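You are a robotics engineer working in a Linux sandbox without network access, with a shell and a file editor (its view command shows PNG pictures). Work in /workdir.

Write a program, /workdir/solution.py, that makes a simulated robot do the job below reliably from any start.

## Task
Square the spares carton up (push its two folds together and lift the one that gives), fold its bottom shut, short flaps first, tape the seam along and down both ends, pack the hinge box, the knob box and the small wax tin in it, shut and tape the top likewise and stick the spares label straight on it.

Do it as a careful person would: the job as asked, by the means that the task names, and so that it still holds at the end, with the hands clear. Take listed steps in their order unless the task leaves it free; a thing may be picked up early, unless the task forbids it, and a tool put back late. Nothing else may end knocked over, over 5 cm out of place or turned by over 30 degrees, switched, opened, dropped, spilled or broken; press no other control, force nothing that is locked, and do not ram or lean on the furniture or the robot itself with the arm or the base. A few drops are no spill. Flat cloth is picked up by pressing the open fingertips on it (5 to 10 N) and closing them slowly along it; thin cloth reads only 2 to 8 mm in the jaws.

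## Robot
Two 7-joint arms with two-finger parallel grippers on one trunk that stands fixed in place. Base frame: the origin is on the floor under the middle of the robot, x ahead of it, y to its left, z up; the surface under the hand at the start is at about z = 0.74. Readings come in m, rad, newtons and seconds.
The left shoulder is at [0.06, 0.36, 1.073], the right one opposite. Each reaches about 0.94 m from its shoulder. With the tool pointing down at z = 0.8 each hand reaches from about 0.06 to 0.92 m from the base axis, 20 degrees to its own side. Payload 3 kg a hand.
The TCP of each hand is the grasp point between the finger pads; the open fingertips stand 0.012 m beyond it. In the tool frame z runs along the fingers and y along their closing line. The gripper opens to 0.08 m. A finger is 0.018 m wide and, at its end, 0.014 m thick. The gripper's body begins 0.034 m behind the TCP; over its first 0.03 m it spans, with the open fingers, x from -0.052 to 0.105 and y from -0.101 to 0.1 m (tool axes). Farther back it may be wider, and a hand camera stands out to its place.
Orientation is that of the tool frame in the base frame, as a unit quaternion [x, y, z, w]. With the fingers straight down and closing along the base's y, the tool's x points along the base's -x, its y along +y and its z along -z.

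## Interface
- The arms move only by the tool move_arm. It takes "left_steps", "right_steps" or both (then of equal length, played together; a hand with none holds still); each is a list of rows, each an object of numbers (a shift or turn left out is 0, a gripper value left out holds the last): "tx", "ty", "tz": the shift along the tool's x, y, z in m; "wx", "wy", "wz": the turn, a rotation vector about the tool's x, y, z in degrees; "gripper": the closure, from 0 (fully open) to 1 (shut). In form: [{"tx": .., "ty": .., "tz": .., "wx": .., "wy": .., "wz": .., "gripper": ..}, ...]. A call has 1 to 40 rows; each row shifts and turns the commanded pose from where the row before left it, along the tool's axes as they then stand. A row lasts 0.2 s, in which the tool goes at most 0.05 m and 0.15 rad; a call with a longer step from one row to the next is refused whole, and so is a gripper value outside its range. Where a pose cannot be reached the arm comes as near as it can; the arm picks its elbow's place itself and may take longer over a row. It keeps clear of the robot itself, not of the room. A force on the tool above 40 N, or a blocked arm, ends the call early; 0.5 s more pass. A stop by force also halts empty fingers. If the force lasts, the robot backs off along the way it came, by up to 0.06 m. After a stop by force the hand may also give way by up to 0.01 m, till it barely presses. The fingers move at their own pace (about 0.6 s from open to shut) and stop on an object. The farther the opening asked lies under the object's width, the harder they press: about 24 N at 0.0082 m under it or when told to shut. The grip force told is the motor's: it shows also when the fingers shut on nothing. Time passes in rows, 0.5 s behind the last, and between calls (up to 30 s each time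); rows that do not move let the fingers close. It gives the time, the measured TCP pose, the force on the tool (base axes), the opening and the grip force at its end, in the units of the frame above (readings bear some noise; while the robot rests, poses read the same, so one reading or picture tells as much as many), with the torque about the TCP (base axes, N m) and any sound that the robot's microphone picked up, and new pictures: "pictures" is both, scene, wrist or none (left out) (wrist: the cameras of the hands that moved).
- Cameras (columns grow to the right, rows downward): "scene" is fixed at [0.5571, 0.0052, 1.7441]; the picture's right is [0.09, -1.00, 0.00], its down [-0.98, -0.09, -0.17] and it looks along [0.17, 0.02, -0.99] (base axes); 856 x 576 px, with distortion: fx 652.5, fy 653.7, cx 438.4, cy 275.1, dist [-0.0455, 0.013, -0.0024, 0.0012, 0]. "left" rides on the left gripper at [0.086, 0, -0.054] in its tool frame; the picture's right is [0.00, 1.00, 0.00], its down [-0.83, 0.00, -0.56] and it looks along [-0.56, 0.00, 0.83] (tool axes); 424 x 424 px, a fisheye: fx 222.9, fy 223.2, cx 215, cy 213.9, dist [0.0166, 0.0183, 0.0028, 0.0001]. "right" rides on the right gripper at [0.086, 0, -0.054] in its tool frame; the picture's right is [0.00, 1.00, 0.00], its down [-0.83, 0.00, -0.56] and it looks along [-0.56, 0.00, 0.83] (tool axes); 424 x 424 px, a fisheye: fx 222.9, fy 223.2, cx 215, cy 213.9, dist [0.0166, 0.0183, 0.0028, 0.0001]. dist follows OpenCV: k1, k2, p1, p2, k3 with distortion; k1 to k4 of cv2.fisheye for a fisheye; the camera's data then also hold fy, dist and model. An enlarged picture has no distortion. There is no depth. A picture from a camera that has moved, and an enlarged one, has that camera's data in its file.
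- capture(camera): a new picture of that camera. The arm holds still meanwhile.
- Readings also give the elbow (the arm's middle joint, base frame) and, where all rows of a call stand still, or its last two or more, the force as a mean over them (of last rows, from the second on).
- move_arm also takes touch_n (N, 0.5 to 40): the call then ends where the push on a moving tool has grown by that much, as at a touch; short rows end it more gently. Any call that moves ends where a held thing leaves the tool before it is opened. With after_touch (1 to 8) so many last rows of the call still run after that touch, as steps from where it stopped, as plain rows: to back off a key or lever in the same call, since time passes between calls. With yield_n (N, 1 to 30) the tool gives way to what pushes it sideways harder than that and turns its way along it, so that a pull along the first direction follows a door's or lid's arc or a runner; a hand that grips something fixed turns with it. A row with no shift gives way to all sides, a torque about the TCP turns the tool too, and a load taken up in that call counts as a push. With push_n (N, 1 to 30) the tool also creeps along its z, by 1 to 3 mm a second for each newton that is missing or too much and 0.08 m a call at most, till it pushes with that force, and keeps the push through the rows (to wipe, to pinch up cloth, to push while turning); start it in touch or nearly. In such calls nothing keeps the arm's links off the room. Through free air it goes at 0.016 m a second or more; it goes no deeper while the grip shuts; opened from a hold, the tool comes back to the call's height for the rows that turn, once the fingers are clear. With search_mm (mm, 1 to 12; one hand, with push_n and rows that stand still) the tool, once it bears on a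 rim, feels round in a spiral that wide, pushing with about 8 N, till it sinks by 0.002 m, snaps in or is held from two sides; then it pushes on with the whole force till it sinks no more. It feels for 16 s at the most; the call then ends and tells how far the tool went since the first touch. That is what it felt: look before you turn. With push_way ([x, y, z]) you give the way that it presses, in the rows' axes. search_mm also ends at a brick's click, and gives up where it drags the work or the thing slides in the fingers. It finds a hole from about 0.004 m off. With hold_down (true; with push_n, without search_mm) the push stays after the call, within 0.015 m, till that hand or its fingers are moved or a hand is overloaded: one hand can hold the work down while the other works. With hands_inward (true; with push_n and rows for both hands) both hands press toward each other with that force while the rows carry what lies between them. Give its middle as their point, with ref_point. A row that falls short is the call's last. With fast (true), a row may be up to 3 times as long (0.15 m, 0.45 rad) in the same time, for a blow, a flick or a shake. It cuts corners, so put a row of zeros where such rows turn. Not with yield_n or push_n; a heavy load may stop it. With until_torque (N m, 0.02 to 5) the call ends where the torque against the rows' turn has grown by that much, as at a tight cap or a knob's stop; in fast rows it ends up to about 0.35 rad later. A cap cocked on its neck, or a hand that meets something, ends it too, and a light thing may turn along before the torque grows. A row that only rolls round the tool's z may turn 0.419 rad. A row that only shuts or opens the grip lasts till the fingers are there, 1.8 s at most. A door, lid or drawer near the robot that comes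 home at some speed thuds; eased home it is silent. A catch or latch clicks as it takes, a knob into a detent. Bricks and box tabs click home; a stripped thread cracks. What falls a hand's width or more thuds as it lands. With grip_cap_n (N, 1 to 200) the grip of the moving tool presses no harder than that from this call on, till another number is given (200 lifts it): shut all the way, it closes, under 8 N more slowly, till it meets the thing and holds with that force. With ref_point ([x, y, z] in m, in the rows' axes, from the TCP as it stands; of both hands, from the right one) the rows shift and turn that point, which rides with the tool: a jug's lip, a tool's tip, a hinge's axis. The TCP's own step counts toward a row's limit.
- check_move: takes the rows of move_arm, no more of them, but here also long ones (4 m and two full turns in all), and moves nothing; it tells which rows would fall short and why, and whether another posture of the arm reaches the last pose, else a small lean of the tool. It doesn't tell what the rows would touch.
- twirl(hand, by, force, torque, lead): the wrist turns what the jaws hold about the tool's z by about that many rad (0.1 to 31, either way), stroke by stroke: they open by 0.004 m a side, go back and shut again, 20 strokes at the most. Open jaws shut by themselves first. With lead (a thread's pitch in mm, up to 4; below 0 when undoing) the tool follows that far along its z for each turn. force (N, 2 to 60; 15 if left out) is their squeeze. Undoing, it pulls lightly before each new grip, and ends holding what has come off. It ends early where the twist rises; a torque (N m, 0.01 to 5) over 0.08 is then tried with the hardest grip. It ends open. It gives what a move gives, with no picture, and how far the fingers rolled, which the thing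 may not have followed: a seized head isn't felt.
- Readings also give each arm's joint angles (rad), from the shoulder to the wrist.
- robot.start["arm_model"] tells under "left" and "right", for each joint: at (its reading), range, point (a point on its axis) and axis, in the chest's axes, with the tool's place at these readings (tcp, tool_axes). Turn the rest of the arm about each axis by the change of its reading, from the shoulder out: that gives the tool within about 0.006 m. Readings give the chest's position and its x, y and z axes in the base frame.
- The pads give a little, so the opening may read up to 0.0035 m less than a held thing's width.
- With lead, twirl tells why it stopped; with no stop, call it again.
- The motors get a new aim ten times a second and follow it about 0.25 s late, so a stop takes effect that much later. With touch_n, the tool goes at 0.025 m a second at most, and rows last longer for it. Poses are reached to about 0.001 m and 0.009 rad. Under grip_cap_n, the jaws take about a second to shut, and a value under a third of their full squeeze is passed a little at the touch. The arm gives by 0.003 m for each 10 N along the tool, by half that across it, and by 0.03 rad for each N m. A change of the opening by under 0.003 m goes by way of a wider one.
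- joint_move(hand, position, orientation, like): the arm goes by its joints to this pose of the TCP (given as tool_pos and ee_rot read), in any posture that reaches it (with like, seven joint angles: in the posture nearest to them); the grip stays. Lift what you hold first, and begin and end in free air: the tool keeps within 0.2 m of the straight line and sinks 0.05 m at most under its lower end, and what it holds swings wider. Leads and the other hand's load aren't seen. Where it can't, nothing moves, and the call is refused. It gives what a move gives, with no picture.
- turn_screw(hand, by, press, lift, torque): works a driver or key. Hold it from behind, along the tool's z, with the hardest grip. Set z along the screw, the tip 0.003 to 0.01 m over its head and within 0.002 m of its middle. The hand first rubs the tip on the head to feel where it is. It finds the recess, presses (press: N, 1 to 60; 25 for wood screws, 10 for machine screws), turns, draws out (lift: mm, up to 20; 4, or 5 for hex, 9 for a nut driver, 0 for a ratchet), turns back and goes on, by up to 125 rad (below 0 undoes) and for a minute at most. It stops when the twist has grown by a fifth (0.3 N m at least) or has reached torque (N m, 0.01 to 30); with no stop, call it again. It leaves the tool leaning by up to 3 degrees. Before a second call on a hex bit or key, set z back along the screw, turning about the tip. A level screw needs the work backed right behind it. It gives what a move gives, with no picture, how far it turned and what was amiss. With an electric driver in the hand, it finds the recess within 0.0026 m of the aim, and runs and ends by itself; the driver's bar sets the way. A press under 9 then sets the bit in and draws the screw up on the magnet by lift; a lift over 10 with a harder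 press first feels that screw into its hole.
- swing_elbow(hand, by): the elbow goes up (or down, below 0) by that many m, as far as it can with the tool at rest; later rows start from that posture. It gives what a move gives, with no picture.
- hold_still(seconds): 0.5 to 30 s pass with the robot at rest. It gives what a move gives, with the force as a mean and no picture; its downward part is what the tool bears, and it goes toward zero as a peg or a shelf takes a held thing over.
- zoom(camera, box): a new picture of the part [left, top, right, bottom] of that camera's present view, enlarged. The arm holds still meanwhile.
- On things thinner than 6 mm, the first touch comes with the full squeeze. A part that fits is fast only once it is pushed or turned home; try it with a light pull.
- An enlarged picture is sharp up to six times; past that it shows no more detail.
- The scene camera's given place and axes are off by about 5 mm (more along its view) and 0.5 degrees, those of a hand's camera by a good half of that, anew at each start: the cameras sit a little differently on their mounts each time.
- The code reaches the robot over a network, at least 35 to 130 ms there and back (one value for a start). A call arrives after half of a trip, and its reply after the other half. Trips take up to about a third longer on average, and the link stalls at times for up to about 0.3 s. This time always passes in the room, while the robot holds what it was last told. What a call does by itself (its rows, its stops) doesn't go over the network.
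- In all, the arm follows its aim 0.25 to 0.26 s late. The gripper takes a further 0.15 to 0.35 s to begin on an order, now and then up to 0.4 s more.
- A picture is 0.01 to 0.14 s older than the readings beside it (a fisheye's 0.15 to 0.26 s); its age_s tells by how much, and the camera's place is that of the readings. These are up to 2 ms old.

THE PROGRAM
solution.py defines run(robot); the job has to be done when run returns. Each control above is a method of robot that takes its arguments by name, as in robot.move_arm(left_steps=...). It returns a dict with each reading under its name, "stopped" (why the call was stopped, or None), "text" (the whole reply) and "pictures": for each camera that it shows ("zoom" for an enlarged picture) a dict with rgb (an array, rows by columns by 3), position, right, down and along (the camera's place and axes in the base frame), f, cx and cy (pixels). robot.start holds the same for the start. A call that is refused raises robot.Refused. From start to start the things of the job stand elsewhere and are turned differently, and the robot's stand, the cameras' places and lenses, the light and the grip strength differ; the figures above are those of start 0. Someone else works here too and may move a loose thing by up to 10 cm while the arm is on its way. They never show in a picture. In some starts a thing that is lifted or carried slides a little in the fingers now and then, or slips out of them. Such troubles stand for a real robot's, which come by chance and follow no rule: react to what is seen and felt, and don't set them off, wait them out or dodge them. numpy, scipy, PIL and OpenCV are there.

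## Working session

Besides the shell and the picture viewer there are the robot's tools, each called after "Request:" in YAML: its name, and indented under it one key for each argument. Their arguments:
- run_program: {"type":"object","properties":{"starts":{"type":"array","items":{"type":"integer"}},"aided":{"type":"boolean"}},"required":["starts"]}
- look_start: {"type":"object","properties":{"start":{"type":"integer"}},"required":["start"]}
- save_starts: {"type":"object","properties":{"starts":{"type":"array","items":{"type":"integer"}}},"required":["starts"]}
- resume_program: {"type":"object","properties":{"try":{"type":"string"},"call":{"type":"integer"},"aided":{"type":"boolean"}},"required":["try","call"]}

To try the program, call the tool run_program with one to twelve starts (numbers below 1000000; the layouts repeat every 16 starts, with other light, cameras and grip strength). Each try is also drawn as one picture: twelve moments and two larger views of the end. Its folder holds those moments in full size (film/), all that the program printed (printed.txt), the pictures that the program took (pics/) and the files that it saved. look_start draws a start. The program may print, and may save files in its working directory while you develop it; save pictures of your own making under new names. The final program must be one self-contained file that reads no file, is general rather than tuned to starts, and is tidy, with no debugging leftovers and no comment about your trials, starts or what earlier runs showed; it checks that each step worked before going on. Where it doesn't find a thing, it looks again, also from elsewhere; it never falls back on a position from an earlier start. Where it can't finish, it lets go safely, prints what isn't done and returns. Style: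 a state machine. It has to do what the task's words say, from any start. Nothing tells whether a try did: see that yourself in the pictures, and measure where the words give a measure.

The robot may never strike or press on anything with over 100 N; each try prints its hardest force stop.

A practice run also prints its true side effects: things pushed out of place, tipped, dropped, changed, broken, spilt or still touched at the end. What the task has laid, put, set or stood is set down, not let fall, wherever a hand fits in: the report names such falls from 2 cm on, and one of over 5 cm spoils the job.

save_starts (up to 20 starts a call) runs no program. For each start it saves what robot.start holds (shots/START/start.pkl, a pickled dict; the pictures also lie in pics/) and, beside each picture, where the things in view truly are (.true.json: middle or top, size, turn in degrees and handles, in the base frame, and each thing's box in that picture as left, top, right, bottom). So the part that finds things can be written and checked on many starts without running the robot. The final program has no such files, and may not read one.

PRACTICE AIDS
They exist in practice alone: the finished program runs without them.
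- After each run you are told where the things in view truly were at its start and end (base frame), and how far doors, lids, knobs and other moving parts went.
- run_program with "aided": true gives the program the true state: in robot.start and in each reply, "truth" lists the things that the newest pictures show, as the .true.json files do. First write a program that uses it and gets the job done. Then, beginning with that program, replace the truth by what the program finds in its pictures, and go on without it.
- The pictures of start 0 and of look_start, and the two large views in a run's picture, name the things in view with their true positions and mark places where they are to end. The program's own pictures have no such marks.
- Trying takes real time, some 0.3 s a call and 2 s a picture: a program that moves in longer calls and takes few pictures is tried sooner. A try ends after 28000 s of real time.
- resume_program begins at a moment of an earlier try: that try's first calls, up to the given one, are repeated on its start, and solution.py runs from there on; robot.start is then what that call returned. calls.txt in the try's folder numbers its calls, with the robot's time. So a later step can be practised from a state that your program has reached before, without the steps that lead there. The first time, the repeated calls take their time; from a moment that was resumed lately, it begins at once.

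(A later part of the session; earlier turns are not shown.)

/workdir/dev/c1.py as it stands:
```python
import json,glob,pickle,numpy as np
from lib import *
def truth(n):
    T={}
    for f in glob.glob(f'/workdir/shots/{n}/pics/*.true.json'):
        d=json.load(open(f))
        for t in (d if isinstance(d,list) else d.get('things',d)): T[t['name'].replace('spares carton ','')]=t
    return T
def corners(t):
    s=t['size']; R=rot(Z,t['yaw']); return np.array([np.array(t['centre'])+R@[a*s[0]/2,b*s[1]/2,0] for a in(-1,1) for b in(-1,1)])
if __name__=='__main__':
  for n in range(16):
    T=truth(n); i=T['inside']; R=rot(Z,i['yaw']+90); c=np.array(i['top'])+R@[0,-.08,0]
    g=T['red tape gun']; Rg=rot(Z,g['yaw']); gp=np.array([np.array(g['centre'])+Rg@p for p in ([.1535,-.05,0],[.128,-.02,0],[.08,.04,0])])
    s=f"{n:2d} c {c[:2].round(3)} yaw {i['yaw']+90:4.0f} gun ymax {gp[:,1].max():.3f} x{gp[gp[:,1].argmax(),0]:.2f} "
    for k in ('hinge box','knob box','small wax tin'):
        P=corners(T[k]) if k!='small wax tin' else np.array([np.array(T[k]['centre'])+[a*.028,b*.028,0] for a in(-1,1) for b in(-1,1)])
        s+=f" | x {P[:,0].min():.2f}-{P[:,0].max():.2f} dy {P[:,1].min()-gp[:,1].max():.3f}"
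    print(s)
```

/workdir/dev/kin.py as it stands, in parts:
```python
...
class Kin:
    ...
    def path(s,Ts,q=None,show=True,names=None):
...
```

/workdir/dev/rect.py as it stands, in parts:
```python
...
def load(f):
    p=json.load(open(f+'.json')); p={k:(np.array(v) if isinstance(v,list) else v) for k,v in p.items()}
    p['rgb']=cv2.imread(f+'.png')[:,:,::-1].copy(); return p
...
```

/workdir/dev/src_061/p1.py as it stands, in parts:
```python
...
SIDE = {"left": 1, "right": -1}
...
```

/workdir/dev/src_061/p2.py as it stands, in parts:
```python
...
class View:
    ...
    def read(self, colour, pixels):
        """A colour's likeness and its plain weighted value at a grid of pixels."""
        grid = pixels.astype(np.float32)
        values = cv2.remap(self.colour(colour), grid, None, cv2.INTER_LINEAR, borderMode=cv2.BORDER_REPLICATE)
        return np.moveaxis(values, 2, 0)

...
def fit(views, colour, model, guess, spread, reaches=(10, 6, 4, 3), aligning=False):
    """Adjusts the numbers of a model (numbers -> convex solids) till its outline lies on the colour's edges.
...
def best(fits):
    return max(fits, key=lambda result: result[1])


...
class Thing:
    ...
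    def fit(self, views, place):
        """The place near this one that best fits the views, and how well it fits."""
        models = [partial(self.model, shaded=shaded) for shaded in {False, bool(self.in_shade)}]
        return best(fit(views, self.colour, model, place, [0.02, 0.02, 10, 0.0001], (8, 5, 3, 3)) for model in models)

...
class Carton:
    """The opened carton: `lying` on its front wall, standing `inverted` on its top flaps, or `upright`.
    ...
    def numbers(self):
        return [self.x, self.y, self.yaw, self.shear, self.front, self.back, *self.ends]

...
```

View /workdir/pics/m.png

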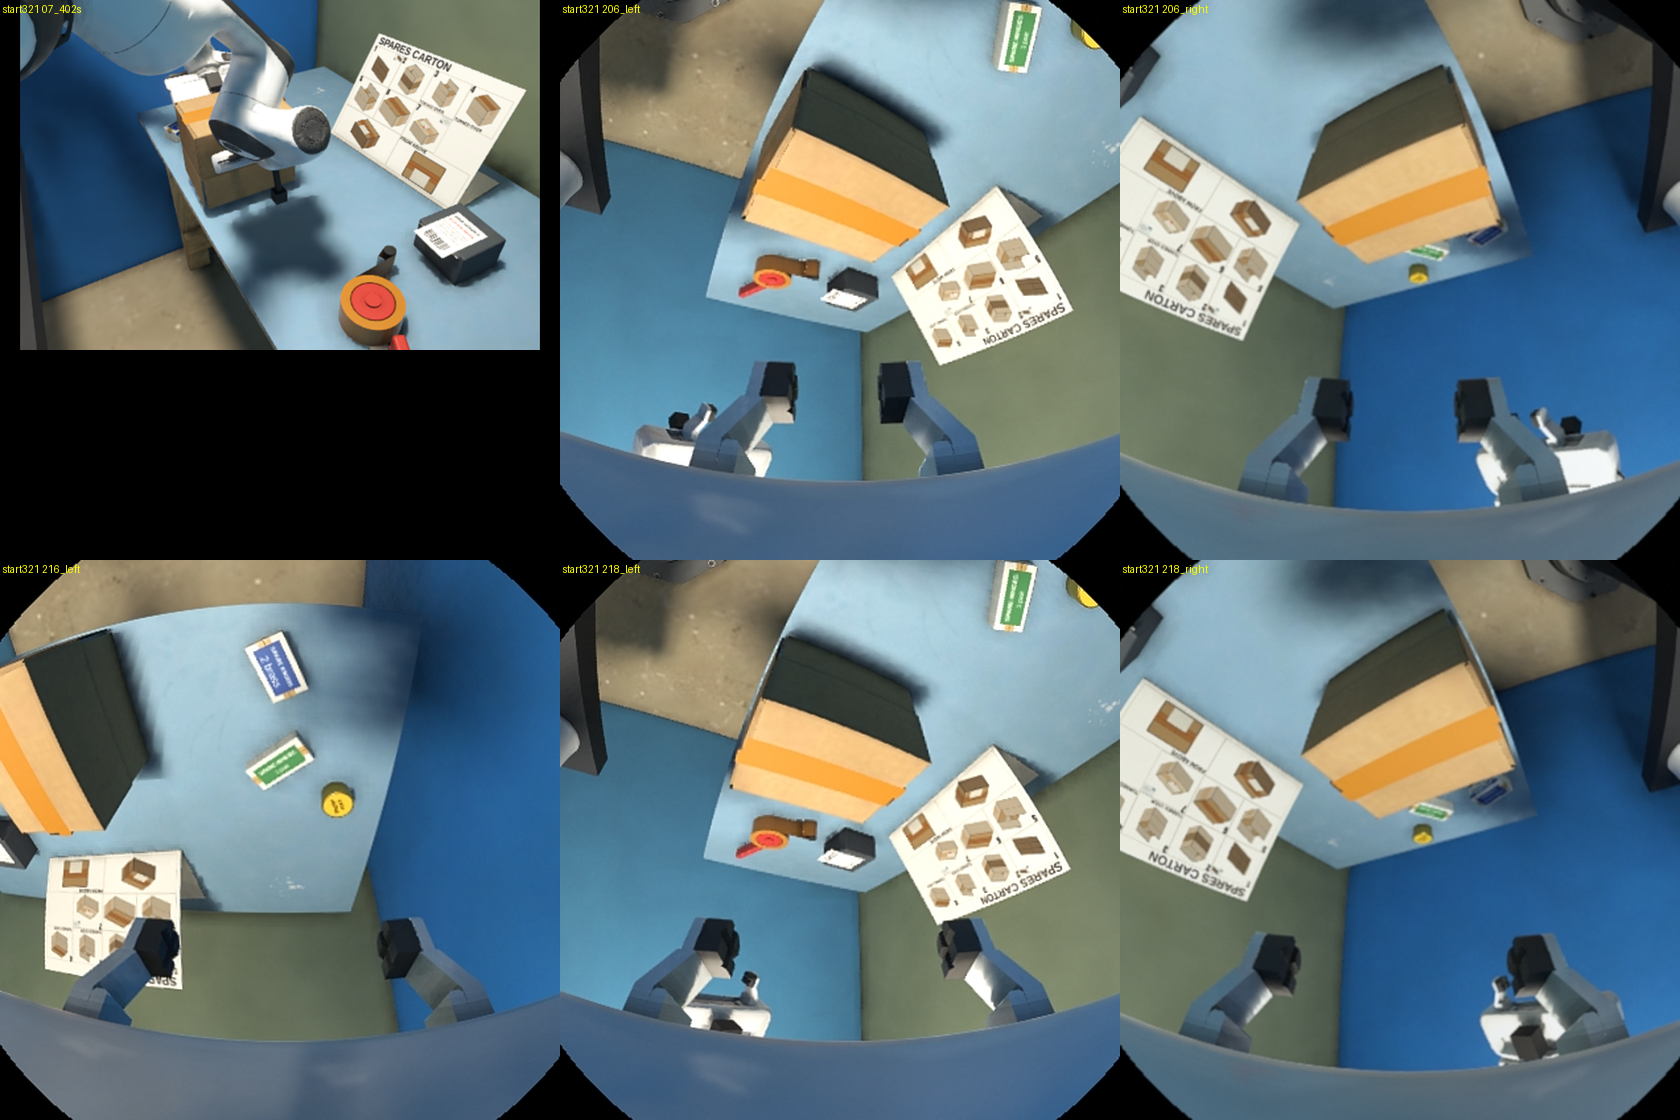

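```bash
cd /workdir && cat > dev/to.py <<'E'
# to.py GLOB: elbows during turn_over
import sys,glob,pickle,re,numpy as np
np.set_printoptions(precision=2,suppress=True,linewidth=200)
for d in sorted(glob.glob('/workdir/runs/'+sys.argv[1])):
    try: J={n:r for n,t,r in pickle.load(open(d+'/joints.pkl','rb'))}; L=open(d+'/log.txt').read()
    except Exception: continue
    for m in re.finditer(r'STATE turn_over after call (\d+)',L):
        n=int(m[1]); f=re.findall(r'fit card \[([^\]]*)\]',L[:m.start()])
        c=np.array(f[-1].split()[:3],float) if f else None
        print(d[-12:],int(d.split('start')[1])%16,c,'j3 %.2f %.2f'%(J[n]['left_joint angles'][2],J[n]['right_joint angles'][2]),'L',np.array([J[k]['left_elbow'][1] for k in range(n,n+10) if k in J])[[0,1,4,5,7,9]],'R',np.array([J[k]['right_elbow'][1] for k in range(n,n+10) if k in J])[[0,1,4,5,7,9]])
E
python3 dev/to.py '05[189]*'; cat dev/k6.py | head -60; cat dev/lay.py | head -30
```

```text
051_start275 3 [ 0.65 -0.06 -0.4 ] j3 0.15 0.18 L [0.35 0.34 0.39 0.39 0.35 0.32] R [-0.34 -0.38 -0.43 -0.42 -0.39 -0.35]
051_start276 4 [ 0.65  0.03 -1.47] j3 0.36 0.23 L [0.33 0.39 0.46 0.43 0.39 0.34] R [-0.34 -0.37 -0.42 -0.41 -0.37 -0.33]
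051_start278 6 [ 0.65  0.03 -1.55] j3 0.39 0.18 L [0.33 0.4  0.47 0.43 0.39 0.34] R [-0.35 -0.35 -0.41 -0.4  -0.37 -0.33]
051_start281 9 [0.65 0.05 0.09] j3 0.36 0.19 L [0.33 0.39 0.46 0.43 0.39 0.34] R [-0.35 -0.36 -0.41 -0.4  -0.37 -0.33]
051_start282 10 [ 0.65 -0.05 -0.27] j3 0.14 0.20 L [0.35 0.34 0.38 0.38 0.34 0.32] R [-0.34 -0.38 -0.44 -0.42 -0.38 -0.34]
051_start284 12 [0.65 0.05 0.69] j3 0.16 0.07 L [0.35 0.36 0.41 0.4  0.37 0.33] R [-0.36 -0.34 -0.39 -0.38 -0.35 -0.33]
051_start285 13 [ 0.65 -0.05  0.05] j3 0.17 0.19 L [0.35 0.34 0.39 0.38 0.34 0.32] R [-0.34 -0.38 -0.44 -0.42 -0.39 -0.35]
051_start288 0 [ 0.65  0.1  -0.18] j3 0.39 0.24 L [0.32 0.41 0.48 0.44 0.41 0.35] R [-0.34 -0.36 -0.42 -0.4  -0.36 -0.32]
051_start290 2 [0.65 0.12 0.39] j3 0.10 0.05 L [0.35 0.37 0.42 0.41 0.38 0.34] R [-0.35 -0.31 -0.37 -0.37 -0.33 -0.31]
051_start293 5 [0.65 0.04 1.45] j3 0.04 0.20 L [0.36 0.34 0.38 0.38 0.34 0.33] R [-0.35 -0.37 -0.41 -0.41 -0.37 -0.34]
058_start256 0 [0.65 0.09 0.07] j3 -0.24 0.21 L [0.37 0.34 0.38 0.38 0.35 0.33] R [-0.34 -0.36 -0.42 -0.41 -0.37 -0.33]
058_start273 1 [ 0.65 -0.06  0.32] j3 0.09 -0.04 L [0.35 0.36 0.41 0.39 0.36 0.32] R [-0.36 -0.36 -0.41 -0.41 -0.37 -0.34]
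058_start285 13 [ 0.65 -0.05  0.09] j3 0.16 0.20 L [0.34 0.34 0.39 0.39 0.35 0.32] R [-0.34 -0.38 -0.44 -0.42 -0.39 -0.35]
058_start287 15 [ 0.65 -0.06 -1.45] j3 0.11 -0.18 L [0.35 0.36 0.42 0.4  0.35 0.32] R [-0.37 -0.35 -0.39 -0.39 -0.36 -0.34]
058_start288 0 [ 0.65  0.09 -0.4 ] j3 -0.21 0.02 L [0.38 0.34 0.39 0.38 0.35 0.34] R [-0.35 -0.34 -0.39 -0.38 -0.34 -0.32]
058_start293 5 [0.65 0.04 0.83] j3 0.21 -0.02 L [0.35 0.4  0.47 0.43 0.39 0.34] R [-0.36 -0.34 -0.39 -0.39 -0.36 -0.34]
058_start294 6 [ 0.65  0.04 -0.92] j3 0.22 -0.19 L [0.35 0.39 0.46 0.44 0.39 0.34] R [-0.37 -0.32 -0.36 -0.36 -0.33 -0.32]
058_start295 7 [ 0.65  0.07 -0.03] j3 -0.05 0.23 L [0.36 0.36 0.41 0.4  0.37 0.34] R [-0.34 -0.37 -0.44 -0.42 -0.38 -0.34]
058_start296 8 [ 0.65 -0.05 -0.94] j3 0.16 0.23 L [0.34 0.34 0.39 0.39 0.35 0.33] R [-0.34 -0.39 -0.44 -0.42 -0.39 -0.35]
058_start297 9 [ 0.65  0.05 -0.16] j3 0.33 0.06 L [0.33 0.38 0.45 0.42 0.38 0.34] R [-0.36 -0.34 -0.39 -0.39 -0.35 -0.33]
058_start298 10 [ 0.65 -0.05 -1.42] j3 0.10 -0.10 L [0.35 0.35 0.41 0.4  0.36 0.32] R [-0.37 -0.36 -0.41 -0.4  -0.37 -0.34]
059_start300 12 [ 0.65  0.05 -0.77] j3 0.28 0.09 L [0.34 0.37 0.43 0.41 0.38 0.34] R [-0.36 -0.34 -0.39 -0.39 -0.35 -0.33]
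059_start302 14 [ 0.65  0.08 -0.42] j3 0.29 0.24 L [0.34 0.39 0.45 0.42 0.39 0.34] R [-0.34 -0.36 -0.41 -0.4  -0.36 -0.33]
059_start303 15 [ 0.65 -0.05 -0.14] j3 0.28 0.22 L [0.34 0.36 0.43 0.41 0.36 0.32] R [-0.34 -0.38 -0.43 -0.42 -0.39 -0.34]
059_start304 0 [ 0.65  0.09 -0.64] j3 0.24 0.24 L [0.34 0.38 0.44 0.42 0.39 0.34] R [-0.34 -0.35 -0.41 -0.4  -0.36 -0.33]
059_start305 1 [ 0.65 -0.05  0.64] j3 0.17 0.15 L [0.35 0.34 0.4  0.39 0.35 0.32] R [-0.35 -0.37 -0.43 -0.42 -0.38 -0.35]
059_start306 2 [0.65 0.11 0.2 ] j3 0.23 0.22 L [0.34 0.39 0.45 0.43 0.39 0.35] R [-0.34 -0.34 -0.4  -0.4  -0.35 -0.32]
059_start307 3 [ 0.65 -0.05 -0.21] j3 0.15 0.18 L [0.35 0.34 0.39 0.38 0.35 0.32] R [-0.34 -0.38 -0.43 -0.41 -0.38 -0.34]
059_start308 4 [ 0.65  0.03 -0.87] j3 0.26 0.23 L [0.34 0.37 0.43 0.42 0.38 0.34] R [-0.34 -0.36 -0.42 -0.41 -0.37 -0.34]
059_start309 5 [0.65 0.04 0.93] j3 0.29 0.17 L [0.34 0.38 0.44 0.42 0.38 0.34] R [-0.35 -0.36 -0.41 -0.4  -0.36 -0.33]
059_start310 6 [0.65 0.03 0.09] j3 0.36 0.09 L [0.33 0.39 0.46 0.43 0.39 0.34] R [-0.36 -0.34 -0.39 -0.39 -0.35 -0.33]
059_start311 7 [0.65 0.07 0.34] j3 0.31 0.23 L [0.33 0.39 0.45 0.43 0.39 0.35] R [-0.34 -0.36 -0.41 -0.4  -0.36 -0.33]
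import sys; sys.path.insert(0,'/workdir/dev')
from kin import Kin
exec(''.join(open(f'/workdir/src/p{i}.py').read() for i in (1,2,3)))
np.set_printoptions(precision=2,suppress=True,linewidth=170)
KL,KR=Kin('left'),Kin('right')
def follow(K,q,Ts):
    prev=K.fk(q)[0]; ey=0; j6=9
    for T in Ts:
        s,t=between(prev,T); n=int(max(np.linalg.norm(s)/.01,np.linalg.norm(t)/.03))+1
        for j in range(n):
            q,e=K.ik(blend(prev,T,(j+1)/n),q,3,null=0); ey=max(ey,abs(K.fk(q)[1][3][1])); j6=min(j6,abs(q[5]))
        prev=T
    return q,ey,j6
def upright(K,T,q):
    q=np.array(q)
    for i in range(12):
        q[0]+=q[2]*np.cos(q[1])*.7; q[2]*=.3; q,e=K.ik(T,q,10,null=0)
    return q
if __name__=='__main__':
  for cy,post in ((-.047,'upright'),(-.047,'inverted'),(.04,'upright'),(.09,'upright')):
    c=Carton(post,.64,cy,0)
    astride=lambda h:c.frame @ touching([-0.035, 0, c.top + h], rot(Y, -20) @ down(0), across=FINGER_HALF_WIDTH)
    beside=lambda h,l=42:c.frame @ touching([0, 0.06, c.top + h], rot(X, -l) @ down(-90), across=FINGER_HALF_WIDTH)
    q0=upright(KL,astride(0),[.54,.6,.11,1.86,-.62,.46,1.16]); print(cy,post,q0)
    up=shifted(astride(0),[-.01,0,.05]); tail=[shifted(beside(.05),[-.04,.03,0]),beside(.02),beside(0)]
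    for nm,mid in (('now',[]),('vert',[pose(up[:3,3]+[0,.04,0],down(-45))]),('vert2',[pose(up[:3,3]+[0,.02,0],down(0)),pose(up[:3,3]+[0,.05,0],down(-90))]),('back',[pose(up[:3,3]+[0,.04,0],rot(Y,15)@down(-45))])):
        q,ey,j6=follow(KL,q0,[up,*mid,*tail]); print('  ',nm,q,'ey %.2f j6 %.2f'%(ey,j6))
    print('   up',upright(KL,beside(0),q))
from c1 import *
import json
def truth(n):
    T={}
    for f in glob.glob(f'/workdir/shots/{n}/pics/*.true.json'):
        for t in json.load(open(f))['things']: T[t['name'].replace('spares carton ','')]=t
    return T
def layout(n):
    T=truth(n); i=T['inside']; R=rot(Z,i['yaw']+90); c=np.array(i['top'])+R@[0.045,-.08,0]; c[2]=TZ
    L={'carton':pose(c,R)}
    for k,nm in (('hinge','hinge box'),('knob','knob box'),('tin','small wax tin'),('gun','red tape gun'),('label','spares label')):
        if nm in T: L[k]=pose(T[nm]['centre'],rot(Z,T[nm]['yaw']))
    return L
def box(a,b,c=(0,0)): return np.array([[c[0]+x*a/2,c[1]+y*b/2,0] for x,y in ((-1,-1),(1,-1),(1,1),(-1,1))])
if __name__=='__main__':
  ims=[]
  for n in range(16):
    L=layout(n); im=np.full((190,400,3),255,np.uint8); px=lambda P: np.int32(np.c_[(.6-P[:,1])*300,(1.05-P[:,0])*300])
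    def poly(T,P,c): cv2.polylines(im,[px(app(T,P))],True,c,1,cv2.LINE_AA)
    for y in np.arange(-.7,.61,.1): cv2.polylines(im,[px(np.array([[.5,y],[1.05,y]]))],False,(235,235,235) if abs(y)>.01 else (150,150,150))
    for x in np.arange(.5,1.05,.1): cv2.polylines(im,[px(np.array([[x,-.7],[x,.6]]))],False,(235,235,235))
    circ=lambda r,c=(0,0): np.array([[c[0]+r*np.cos(a),c[1]+r*np.sin(a),0] for a in np.linspace(0,6.28,20)])
    poly(L['carton'],box(.262,.38),(0,100,200))
    for k,P,c in (('hinge',box(.1,.048),(0,150,0)),('knob',box(.085,.052),(255,0,0)),('tin',circ(.028),(0,180,220)),('label',box(.12,.118,(0,.026)),(0,0,0)),('gun',circ(.054,(.037,.008)),(0,0,255)),('gun',circ(.0125,(.141,-.05)),(0,0,255)),('gun',box(.13,.022,(-.087,-.017)),(0,0,255))):
        if k in L: poly(L[k],P,c)
    cv2.putText(im,str(n),(3,15),0,.5,(0,0,0)); ims.append(im)
    print(n,' '.join(f"{k}({T[0,3]:.2f},{T[1,3]:.2f},{np.degrees(np.arctan2(T[1,0],T[0,0])):.0f})" for k,T in L.items()))
  cv2.imwrite('/workdir/pics/m.png',np.vstack([np.hstack(ims[i:i+4]) for i in range(0,16,4)]))
```

```bash
cd /workdir && cat dev/v1.py | head -40; cat dev/v5.py | head -30; sed -n 1,330p src/p2.py
```

```text
import sys,json,glob,time
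exec(open('/workdir/src/p1.py').read()+open('/workdir/src/p2.py').read())
np.set_printoptions(precision=1,suppress=True,linewidth=170)
def load(f,mount=None,width=.08):
    p=json.load(open(f+'.json')); p['rgb']=cv2.imread(f+'.png')[:,:,::-1].copy(); h=f.split('_')[-1]
    return View(h,p,np.zeros(6) if mount is None else mount[h],width)
def err(p,t,per=360): return np.r_[(p[:2]-t[:2])*1000,wrap(p[2]-t[2],per)]
def draw(v,colour,solids,reach=3,s=2,crop=None):
    im=cv2.resize(v.picture['rgb'],None,fx=s,fy=s,interpolation=cv2.INTER_CUBIC); f,g,sh=v.outline(solids); c=np.concatenate(solids)
    px=v.pixels(c[f]+sh*(c[g]-c[f]))
    for p in px: cv2.circle(im,tuple(np.int32((p+.5)*s)),1,(255,0,255),-1)
    for p in v.match(colour,solids,reach).edges: cv2.circle(im,tuple(np.int32((p+.5)*s)),1,(0,255,0),-1)
    if crop:
        m=np.int32(np.clip((px.min(0)+px.max(0))/2*s-crop/2,0,424*s-crop)); im=im[m[1]:m[1]+crop,m[0]:m[0]+crop]
    return im
def save(ims,cols):
    ims=ims+[0*ims[0]]*(-len(ims)%cols)
    cv2.imwrite('/workdir/pics/m.png',np.vstack([np.hstack(ims[i:i+cols]) for i in range(0,len(ims),cols)])[:,:,::-1])
if __name__=='__main__':
  for d in sorted(glob.glob('/workdir/runs/028*')):
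    T=json.load(open(d+'/truth.json')); M={h:np.zeros(6) for h in SIDE}
    V={k:[load(f'{d}/pics/{k:03d}_{h}',M) for h in SIDE] for k in (2,5,8,10,13)}
    i=T['spares carton inside']; c=np.array(i['top'])+rot(Z,i['yaw']+90)@[.045,-.08,0]; ft=np.array([c[0],c[1],i['yaw']+90])
    t0=time.time(); p,s=FLAT.search(V[2]); print(d[-8:],'flat',err(p,ft),'%.2f %.1fs'%(s,time.time()-t0),end=' ')
    n,s=fit(V[2]+V[5]+V[8],'card',FLAT.model,[*p,*[0]*12],[.02,.02,5]+([.002]*3+[.004]*3)*2,(6,4,3,3),True)
    print('cal',err(n,ft),'%.2f'%s,n[3:]*1000)
    for h,m in zip(SIDE,n[3:].reshape(2,6)): M[h][:]=m
    for th,nm,per,more in ((HINGES,'hinge box',180,[(13,0)]),(KNOBS,'knob box',180,[(10,0)]),(TIN,'small wax tin',1e-9,[]),(GUN,'red tape gun',360,[(10,1)]),(LABEL,'spares label',360,[(13,1)])):
        t=np.array([*T[nm]['centre'][:2],T[nm]['yaw']]); t0=time.time(); p,s=th.search(V[2]); o=f'   {nm[:5]} {err(p,t,per)} {s:.2f} {time.time()-t0:.1f}s'
        for k,j in more: q,s=th.fit([V[k][j]],p); o+=f' near {err(q,t,per)} {s:.2f}'
        print(o)
from v1 import *
import re,ast,pickle,os
def shots(run):
    """{call: (views, truth)} of a run"""
    d=f'/workdir/runs/{run}'; rows=[ast.literal_eval(l) for l in open(d+'/states.txt')]
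    M=dict(dict((a[1],b) for a,b in rows[-1][2][1])['mounts'][1] and [(a[1],np.array(b[1])) for a,b in dict((a[1],b) for a,b in rows[-1][2][1])['mounts'][1]])
    calls=[(int(m[1]),dict(zip(re.findall(r' ([LR])\[',l),map(float,re.findall(r' w(-?[\d.]+)',l))))) for l in open(d+'/log.txt') if (m:=re.match(r'  (\d+) t\d+ rest:\d+<views',l))]
    fs=sorted({os.path.basename(f)[:-4] for f in glob.glob(d+'/pics/*.png')},key=lambda f:(int(f.split('_')[0]),f)); ks=sorted({int(f.split('_')[0]) for f in fs})[1:]
    T=dict(pickle.load(open(d+'/truth.pkl','rb'))) if os.path.exists(d+'/truth.pkl') else {}
    return {n:([load(f'{d}/pics/{f}',M,w[f.split('_')[1][0].upper()]/1000) for f in fs if int(f.split('_')[0])==k and 'scene' not in f and f.split('_')[1][0].upper() in w],{t['name'].replace('spares carton ',''):t for t in T.get(n,[])}) for (n,w),k in zip(calls,ks)}
# ---------------------------------------------------------------------------------------------- sight

# Each colour has a measure of the logarithms of red, green and blue, about 1 on it and 0 around it, that tells
# it apart in any light, and weights for the plain values, which put its edges in the right place.
COLOURS = {
    "card": (lambda r, g, b: (r - b + 0.3) / 0.75, (1, 0, -1)),
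    "shaded card": (lambda r, g, b: (r - b + 0.35) / 0.6 + np.clip(5 - b, 0, 1) / 2, (1, 0, -1)),
    "green": (lambda r, g, b: (g - 0.7 * r - 0.3 * b - 0.3 * np.maximum(r - b, 0)) / 0.35, (-1.5, 1, -0.3)),
    "blue": (lambda r, g, b: (1.5 * b - r / 2 - g - 0.1) / 0.7, (-1, -0.7, 1)),
    "yellow": (lambda r, g, b: np.minimum((g - r / 2 - b / 2) / 0.35, (r - b + 0.2) / 0.8), (0.5, 0.5, -1)),
    "red": (lambda r, g, b: (r / 2 + b / 2 - g) / 0.4, (0.7, -1, 0.3)),
    "white": (lambda r, g, b: (r - np.log(70)) / 0.9 - 2 * np.maximum(np.abs(r - b) - 0.3, 0), (1, 0, 0)),
    "white on card": (lambda r, g, b: (b - np.log(90)) / 0.8, (0, 0, 1)),
}


class View:
    """One picture of a hand's camera. `mount` corrects the camera's stated place (a shift and a turn)."""

    def __init__(self, hand, picture, mount, width):
        self.hand, self.mount, self.picture = hand, mount, picture
        self.position = np.array(picture["position"])
        self.axes = np.column_stack([unit(picture[axis]) for axis in ("right", "down", "along")])
        self.centre = np.array([picture["cx"], picture["cy"]]) - 0.5
        self.rgb = np.asarray(picture["rgb"], np.float32)
        self.gap = picture["f"] * np.arctan(width / 0.22) - 10
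        self.maps = {}

    def colour(self, name):
        if name not in self.maps:
            measure, weights = COLOURS[name]
            likeness = np.clip(measure(*np.log(np.moveaxis(self.rgb, 2, 0) + 6)), -0.2, 1.3)
            self.maps[name] = np.dstack([likeness, self.rgb @ weights]).astype(np.float32)
        return self.maps[name]

    def pixels(self, points, mount=None):
        mount = self.mount if mount is None else mount
        rays = (points - self.position) @ self.axes
        x, y, z = np.moveaxis(rays + mount[:3] + np.cross(mount[3:], rays), -1, 0)
        radius = np.hypot(x, y) + 1e-12
        angle = np.arctan2(radius, z)
        scale = angle * np.polyval([*self.picture["dist"][::-1], 1], angle ** 2) / radius
        return self.centre + np.stack([self.picture["f"] * scale * x, self.picture["fy"] * scale * y], -1)

    def shows(self, pixels):
        """Which pixels lie in the picture and clear of the camera's own hand."""
        right, low = np.moveaxis(pixels - self.centre, -1, 0)
        framed = (np.abs(right) < 203) & (low > -208) & (np.hypot(right, low) < 235)
        return framed & ((low < 48) | ((low < 115) & (np.abs(right) < self.gap)))

    def read(self, colour, pixels):
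        """A colour's likeness and its plain weighted value at a grid of pixels."""
        grid = pixels.astype(np.float32)
        values = cv2.remap(self.colour(colour), grid, None, cv2.INTER_LINEAR, borderMode=cv2.BORDER_REPLICATE)
        return np.moveaxis(values, 2, 0)

    def warmth(self, points):
        """How much redder than blue a grid of points looks."""
        rgb = cv2.remap(self.rgb, self.pixels(points).astype(np.float32), None, cv2.INTER_LINEAR) + 6
        return np.log(rgb[..., 0] / rgb[..., 2])

    def outline(self, solids):
        """Spots along the outline of some convex solids: two corners each and the share of the way between."""
        corners = np.concatenate(solids)
        rays = (corners - self.position) @ axes(corners.mean(0) - self.position, self.axes[:, 0])
        flat = (self.picture["f"] * rays[:, :2] / np.maximum(rays[:, 2:], 0.02)).astype(np.float32)
        ends = np.cumsum([0] + [len(solid) for solid in solids])
        hulls = [low + cv2.convexHull(flat[low:high], returnPoints=False).ravel() for low, high in zip(ends, ends[1:])]
        first = np.concatenate(hulls)
        second = np.concatenate([np.roll(hull, -1) for hull in hulls])
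        sides = flat[second] - flat[first]
        lengths = np.linalg.norm(sides, axis=1) + 1e-6
        outward = np.column_stack([sides[:, 1], -sides[:, 0]]) / lengths[:, None]
        marks = np.cumsum([0, *lengths])
        along = np.interp(np.arange(1, marks[-1] - 0.1, 3), marks, range(len(marks)))
        side, share = along.astype(int), along % 1
        beside = flat[first[side]] + share[:, None] * sides[side] + 2.5 * outward[side]
        beyond = beside @ outward.T - np.sum(flat[first] * outward, 1)
        free = np.maximum.reduceat(beyond, np.cumsum([0] + [len(hull) for hull in hulls[:-1]]), 1).min(1) > 0
        return first[side[free]], second[side[free]], share[free, None]

    def match(self, colour, solids, reach):
        """Looks for the colour's edge within `reach` pixels of each spot of the solids' outline."""
        first, second, share = self.outline(solids)
        corners = np.concatenate(solids)
        spots = corners[first] + share * (corners[second] - corners[first])
        pixels = self.pixels(spots)
        ahead = self.pixels(spots + 0.01 * (corners[second] - corners[first])) - pixels
        normals = np.column_stack([ahead[:, 1], -ahead[:, 0]]) / (np.linalg.norm(ahead, axis=1)[:, None] + 1e-9)
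        offsets = np.arange(-reach - 1, reach + 2)
        lines = self.read(colour, pixels[:, None] + np.arange(-reach - 4, reach + 5)[:, None] * normals[:, None])
        means = (lines[..., :-2] + lines[..., 1:-1] + lines[..., 2:]) / 3
        inside, (drop, steps) = means[0, :, :-4], means[..., :-4] - means[..., 4:]
        merit = (inside > 0.4) * np.clip(drop, 0, 0.5) * np.sqrt(np.maximum(steps, 0))
        peaks = (steps[:, 1:-1] >= steps[:, :-2]) & (steps[:, 1:-1] > steps[:, 2:])
        merit = merit[:, 1:-1] * peaks * np.exp(-0.5 * (offsets[1:-1] / reach) ** 2)
        row, top = np.arange(len(merit)), 1 + np.argmax(merit, 1)
        before, peak, after = (steps[row, top + k] for k in (-1, 0, 1))
        offset = offsets[top] + np.clip((after - before) / (2 * np.maximum(2 * peak - before - after, 1e-3)), -1, 1)
        edges = pixels + offset[:, None] * normals
        shown = self.shows(pixels)
        found = shown & self.shows(edges) & (merit.max(1) > 0) & (drop[row, top] > 0.15) & (peak > 12)
        return Match(first[found], second[found], share[found], edges[found], normals[found], shown.sum(), len(shown))


@dataclass
class Match:
    """Edges found in a picture for spots on an outline, and how many spots were in sight, of how many."""
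    first: np.ndarray
    second: np.ndarray
    share: np.ndarray
    edges: np.ndarray
    normals: np.ndarray
    shown: int
    spots: int

    def misses(self, view, corners, mount):
        spots = corners[self.first] + self.share * (corners[self.second] - corners[self.first])
        return np.sum((view.pixels(spots, mount) - self.edges) * self.normals, 1)


def fit(views, colour, model, guess, spread, reaches=(10, 6, 4, 3), aligning=False):
    """Adjusts the numbers of a model (numbers -> convex solids) till its outline lies on the colour's edges.

    `spread` says how far each number may be from the guess. When aligning, six more numbers for each hand
    follow the model's own: its camera's mount. Returns the numbers and the share of the outline that fits.
    """
    guess, spread = np.array(guess, float), np.array(spread, float)
    own = len(guess) - 12 * aligning

    def misses(numbers):
        corners = np.concatenate(model(numbers[:own]))
        mounts = dict(zip(SIDE, numbers[own:].reshape(-1, 6)))
        return np.concatenate([match.misses(view, corners, mounts.get(view.hand))
                               for view, match in zip(views, matches)])

    numbers = guess.copy()
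    for reach in reaches:
        matches = [view.match(colour, model(numbers[:own]), reach) for view in views]
        miss = misses(numbers)
        slopes = np.column_stack([(misses(numbers + nudge) - miss) * 100 for nudge in np.diag(spread / 100)])
        change = np.zeros(len(guess))
        for scale in reach * np.array([1, 0.5, 0.3, 0.2]):
            weights = 0.3 / (1 + ((miss + slopes @ change) / scale) ** 2) ** 2
            change = -np.linalg.solve(slopes.T * weights @ slopes + np.eye(len(guess)),
                                      slopes.T * weights @ miss + (numbers - guess) / spread)
        numbers += change * spread
    fullest = max(matches, key=lambda match: match.shown)
    shown = max(sum(match.shown for match in matches), 0.8 * fullest.spots, 1)
    return numbers, np.sum(np.abs(misses(numbers)) < 1.5) / shown


def best(fits):
    return max(fits, key=lambda result: result[1])


def block(xs, ys, zs):
    return np.array(list(product(xs, ys, zs)), float)


def drum(x, y, radius, zs):
    return np.array([[x + radius * cos(angle), y + radius * sin(angle), z] for angle in range(0, 360, 15) for z in zs])


@dataclass(frozen=True, eq=False)
class Thing:
    """Something that lies level, known by the solids in it that have one colour (`in_shade`: if its sides are dark)."""
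    name: str
    colour: str
    solids: tuple
    yaws: range
    size: tuple = ()
    in_shade: tuple = ()

    def model(self, place, shaded=False):
        frame = standing(*place)
        return [carry(frame, solid) for solid in (self.in_shade if shaded else self.solids)]

    def gap(self, place, points):
        """How far points lie from the thing's footprint, seen from above."""
        local = (np.asarray(points)[..., :2] - place[:2]) @ rot(Z, place[2])[:2, :2]
        return np.linalg.norm(np.maximum(np.abs(local) - np.array(self.size[:2]) / 2, 0), axis=-1)

    def rim(self, place, length=0.0, width=0.0):
        """Points round the footprint, made longer and wider by so much."""
        spots = block((-0.5, 0, 0.5), (-0.5, 0, 0.5), [0]) * np.add(self.size, (length, width, 0))
        return carry(standing(*place), spots)

    def fit(self, views, place):
        """The place near this one that best fits the views, and how well it fits."""
        models = [partial(self.model, shaded=shaded) for shaded in {False, bool(self.in_shade)}]
        return best(fit(views, self.colour, model, place, [0.02, 0.02, 10, 0.0001], (8, 5, 3, 3)) for model in models)

    def search(self, views):
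        """The best place (x, y, yaw, z) anywhere on the table, and how well it fits."""
        return best(self.fit(views, place) for view in views for place in self.candidates(view))

    def candidates(self, view):
        """The places where a stencil of the thing best fits the view, spread out as a map of the table."""
        corners = np.concatenate(self.solids)
        radius = np.linalg.norm(corners[:, :2], axis=1).max()
        cell = max(0.003, radius / 35)
        xs, ys = np.meshgrid(np.arange(0.36, 1.15, cell), np.arange(-0.8, 0.8, cell))
        pixels = view.pixels(np.stack([xs, ys, np.full_like(xs, TABLE + corners[:, 2].max())], -1))
        chart = np.where(view.shows(pixels), view.read(self.colour, pixels)[0], np.float32(0.3))
        half = int(radius / cell) + 4
        responses = []
        for yaw in self.yaws:
            stencil = np.zeros((2 * half + 1,) * 2, np.float32)
            for solid in self.solids:
                cells = np.rint((solid @ rot(Z, yaw).T)[:, :2] / cell + half).astype(np.int32)
                cv2.fillConvexPoly(stencil, cv2.convexHull(cells), 1)
            border = cv2.dilate(stencil, np.ones((5, 5))) - stencil
            responses.append(cv2.filter2D(chart, -1, stencil / stencil.sum() - border / border.sum()))
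        response, turned = np.where(xs > 0.5, np.max(responses, 0), -1), np.argmax(responses, 0)
        for _ in range(2):
            top = np.unravel_index(np.argmax(response), response.shape)
            yield np.array([xs[top], ys[top], self.yaws[turned[top]], TABLE])
            response[np.hypot(xs - xs[top], ys - ys[top]) < radius] = -1


def printed_box(name, colour, length, width, height):
    """A small box, known by the coloured patch on its lid."""
    patch = block((-0.4 * length, 0.4 * length), (-0.35 * width, 0.35 * width), [height])
    return Thing(name, colour, (patch,), range(0, 180, 15), (length, width, height))


HINGES = printed_box("hinge box", "green", 0.1, 0.048, 0.03)
KNOBS = printed_box("knob box", "blue", 0.085, 0.052, 0.036)
TIN = Thing("small wax tin", "yellow", (drum(0, 0, 0.027, (0.002, 0.034)),), range(1), (0.056, 0.056, 0.034),
            in_shade=(drum(0, 0, 0.027, [0.033]),))
ITEMS = (HINGES, KNOBS, TIN)
GUN = Thing("tape gun", "red", (block((-0.1535, -0.03), (-0.026, -0.006), (0.018, 0.04)),
                                drum(0.037, 0.009, 0.037, [0.052])), range(0, 360, 10))
FEEDER_HEIGHT = 0.075
LABEL = Thing("spares label", "white", (block((-0.038, 0.038), (-0.057, 0.057), [FEEDER_HEIGHT]),), range(-170, 0, 10))
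FLAT = Thing("flat carton", "card", (block((-0.1285, 0.1285), (0.03, 0.191), (0.004, 0.009)),
                                     block((-0.1315, 0.1315), (-0.191, 0.03), (0.008, 0.0125))),
             range(-60, 61, 6), (0.262, 0.38, 0.0125))

# The opened carton: inside half sizes, board and flaps. Its frame has x along the seam and the front wall at -y.
HALF_LENGTH, HALF_WIDTH, BOARD, FLAP = 0.11, 0.08, 0.0035, 0.08


@dataclass(frozen=True)
class Carton:
    """The opened carton: `lying` on its front wall, standing `inverted` on its top flaps, or `upright`.

    `shear` is the angle at its corners. The flaps that are uppermost (when lying, those toward the robot)
    are at 0 in line with their walls and at 90 when shut; `ends` are the short ones at -x and +x.
    """
    posture: str
    x: float
    y: float
    yaw: float
    shear: float = 90
    front: float = 0
    back: float = 0
    ends: tuple = (0, 0)

    @property
    def frame(self):
        level = standing(self.x, self.y, self.yaw)
        if self.posture != "lying":
            return level
        return level @ pose([0.131, 0, BOARD + HALF_WIDTH * sin(self.shear)], axes(-X, -Y))

    @property
    def across(self):
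        """The direction of the short walls."""
        return np.array([cos(self.shear), sin(self.shear), 0])

    @property
    def long_hinge(self):
        return 0.103 if self.posture == "upright" else 0.182

    @property
    def short_hinge(self):
        return self.long_hinge - 0.0035

    @property
    def top(self):
        return self.long_hinge + BOARD / 2

    def is_under(self, point):
        return np.all(np.abs(carry(np.linalg.inv(self.frame), point)[:2]) < [HALF_LENGTH, HALF_WIDTH])

    def numbers(self):
        return [self.x, self.y, self.yaw, self.shear, self.front, self.back, *self.ends]

    def adjusted(self, numbers):
        return Carton(self.posture, *numbers[:6], tuple(numbers[6:]))

    def solids(self):
        across = self.across
        plates = [(-HALF_WIDTH * across, X, HALF_LENGTH, self.long_hinge, self.front),
                  (HALF_WIDTH * across, -X, HALF_LENGTH, self.long_hinge, self.back),
                  (-HALF_LENGTH * X, -across, HALF_WIDTH, self.short_hinge, self.ends[0]),
                  (HALF_LENGTH * X, across, HALF_WIDTH, self.short_hinge, self.ends[1])]
        solids = []
        for middle, along, half, hinge, fold in plates:
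            out = np.cross(along, Z)
            wall = block((-half - 0.002, half + 0.002), (0, BOARD), (self.long_hinge - hinge, hinge))
            flap = block((0.002 - half, half - 0.002), (-BOARD / 2, BOARD / 2), (0, FLAP)) @ rot(X, fold).T
            solids += [middle + solid @ [along, out, Z] for solid in (wall, flap + [0, BOARD / 2, hinge])]
        if self.posture == "upright":
            solids.append(block((-HALF_LENGTH, HALF_LENGTH), (-HALF_WIDTH, HALF_WIDTH), (0, 0.007)))
        frame = self.frame
        return [carry(frame, solid) for solid in solids]

    def fit(self, views):
        """The carton that best fits the views, starting from this one, and how well it fits.

        The views tell little about an upright front flap, so one that has not been folded is taken as straight.
        """
        front, slack = (-2.5, 0.5) if abs(self.front) < 10 else (self.front, 12)
        numbers, score = fit(views, "shaded card", lambda numbers: self.adjusted(numbers).solids(),
                             replace(self, front=front).numbers(), [0.03, 0.03, 10, 8, slack, 12, 10, 10],
                             (18, 14, 10, 7, 5, 3, 3))
        return self.adjusted(numbers), score

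    def taped(self, views):
        """The share of the seam that has tape across it, which is of a warmer colour than the board beside it."""
        spots = carry(self.frame, block(np.linspace(-0.1, 0.1, 41), (-0.055, -0.008, 0.008, 0.055), [self.top]))
        warmth = np.mean([view.warmth(spots.reshape(-1, 4, 3)) for view in views], 0)
        return np.mean(warmth[:, 1:3].min(1) > np.median(warmth[:, ::3]) + 0.25)
```

```bash
cd /workdir/dev && cat > /tmp/a.py <<'E'
import sys; sys.path.insert(0,'/workdir/dev')
from v1 import *
np.set_printoptions(precision=3)
d='/workdir/runs/061_start321/pics/'
for k,f,b in ((131,0,0),(138,0,-30),(148,20,-20),(158,55,55),(206,90,90),(218,90,90)):
    V=[load(d+f'{k}_{h}') for h in SIDE]
    c,s=best(Carton('inverted',.64,y,0,90,f,b,(90,90) if f>50 else (65,65)).fit(V) for y in (-.08,-.05,-.02))
    print(k,np.array(c.numbers()),round(s,2),V[0].position,V[1].position)
d='/workdir/runs/061_start314/pics/'
for k,p,f,b in ((126,'inverted',55,55),(183,'inverted',90,90),(232,'inverted',90,90),(356,'upright',55,55),(408,'upright',90,90),(456,'upright',90,90),(500,'upright',90,90)):
    V=[load(d+f'{k}_{h}') for h in SIDE]
    c,s=best(Carton(p,.64,y,0,90,f,b,(90,90) if f>50 else (65,65)).fit(V) for y in (-.08,-.05,-.02))
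    print(k,np.array(c.numbers()),round(s,2))
E
python3 /tmp/a.py; cd ..; sed -n 1,12p src/p3.py; sed -n 64,77p src/p3.py; sed -n 678,694p src/p3.py
```

```text
131 [  0.644  -0.045  -1.236  87.474  -2.5   -12.242  64.7    65.055] 0.62 [0.501 0.189 1.183] [ 0.5   -0.289  1.184]
138 [  0.64   -0.039  -1.208  86.647  -2.423 -23.009  49.984  65.358] 0.61 [0.504 0.195 1.184] [ 0.508 -0.288  1.185]
148 [  0.638  -0.039  -2.202  88.104  37.587 -22.857  62.974  64.285] 0.64 [0.502 0.196 1.186] [ 0.506 -0.281  1.183]
158 [ 0.639 -0.045 -1.932 88.54  54.609 41.356 90.328 83.624] 0.74 [0.502 0.197 1.185] [ 0.499 -0.28   1.185]
206 [ 0.642 -0.036 -2.331 88.753 80.384 85.472 90.389 79.627] 0.57 [0.502 0.199 1.184] [ 0.503 -0.279  1.186]
218 [ 0.63  -0.052  3.086 88.152 83.23  86.955 90.179 78.599] 0.59 [0.504 0.2   1.184] [ 0.505 -0.279  1.185]
126 [ 0.642 -0.05  -0.849 86.807 51.145 44.928 86.367 90.143] 0.68
183 [ 0.644 -0.052 -0.569 87.068 81.456 90.89  82.529 85.539] 0.67
232 [ 0.645 -0.054 -0.012 86.676 80.705 90.641 82.374 84.635] 0.71
356 [ 0.642 -0.049  0.947 91.887 50.479 49.064 80.651 80.58 ] 0.66
408 [ 0.643 -0.05   1.002 90.882 87.451 88.334 84.715 83.29 ] 0.77
456 [ 0.644 -0.05   0.917 90.718 87.556 89.144 84.085 83.154] 0.76
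500 [ 0.645 -0.05   0.977 90.833 87.174 88.317 82.22  83.206] 0.79
# ------------------------------------------------------------------------------- hand poses for the work

STATION_X = 0.64
TRAVEL_Z = 1.07
GUN_WEIGHT = 4.1
GUN_ROLLER = np.array([0.141, -0.05, 0.029])
ROLLER_RADIUS = 0.012
TAPE_END = 0.047
HANDLE = 0.022
GUN_GRASP = pose([-0.036, -0.016, 0.029], down(0))
GUN_HANDLE = block((-0.136, -0.036), (-0.027, -0.005), (0.012, 0.04))

    return carton.frame @ touching(point, rot(X, 42) @ down(0), along=width / 2)


def sagged(droop, slid, aside=0.0, swung=0.0):
    """The grasp of a gun that has drooped about the fingers' closing line and slid along the fingers."""
    return GUN_GRASP @ np.linalg.inv(pose([0, aside, slid], rot(Y, droop) @ rot(Z, swung)))


def with_gun(carton, grasp, x, height, slope, y):
    """The hand that holds the gun's roller at a point over the seam, the gun sloping down away from the robot."""
    forward, up = cos(slope) * X - sin(slope) * Z, sin(slope) * X + cos(slope) * Z
    rotation = np.column_stack([forward, up, np.cross(forward, up)])
    return carton.frame @ pose([x, y, carton.top + height] - rotation @ GUN_ROLLER, rotation) @ grasp

    def hold_shut(self):
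        """Comes down astride the seam with the left hand, closing its fingers as the flaps sink."""
        carton, radius = self.carton, 0.066

        def astride(height):
            return carton.frame @ touching([-0.035, 0, carton.top + height], rot(Y, -20) @ down(0), FINGER_HALF_WIDTH)

        def width(fold):
            return 2 * (HALF_WIDTH - radius * sin(fold) + BOARD * cos(fold))

        self.arms.move(left=[astride(0.11), astride(0.067)], width=width(40))
        for fold in (44, 54, 66, 80):
            self.arms.move(left=astride(radius * cos(fold)), step=0.005, width=width(fold))
        self.hold_down(astride(0))
        self.tick_off(f"fold the {self.face} shut")
        return self.fetch_gun
```

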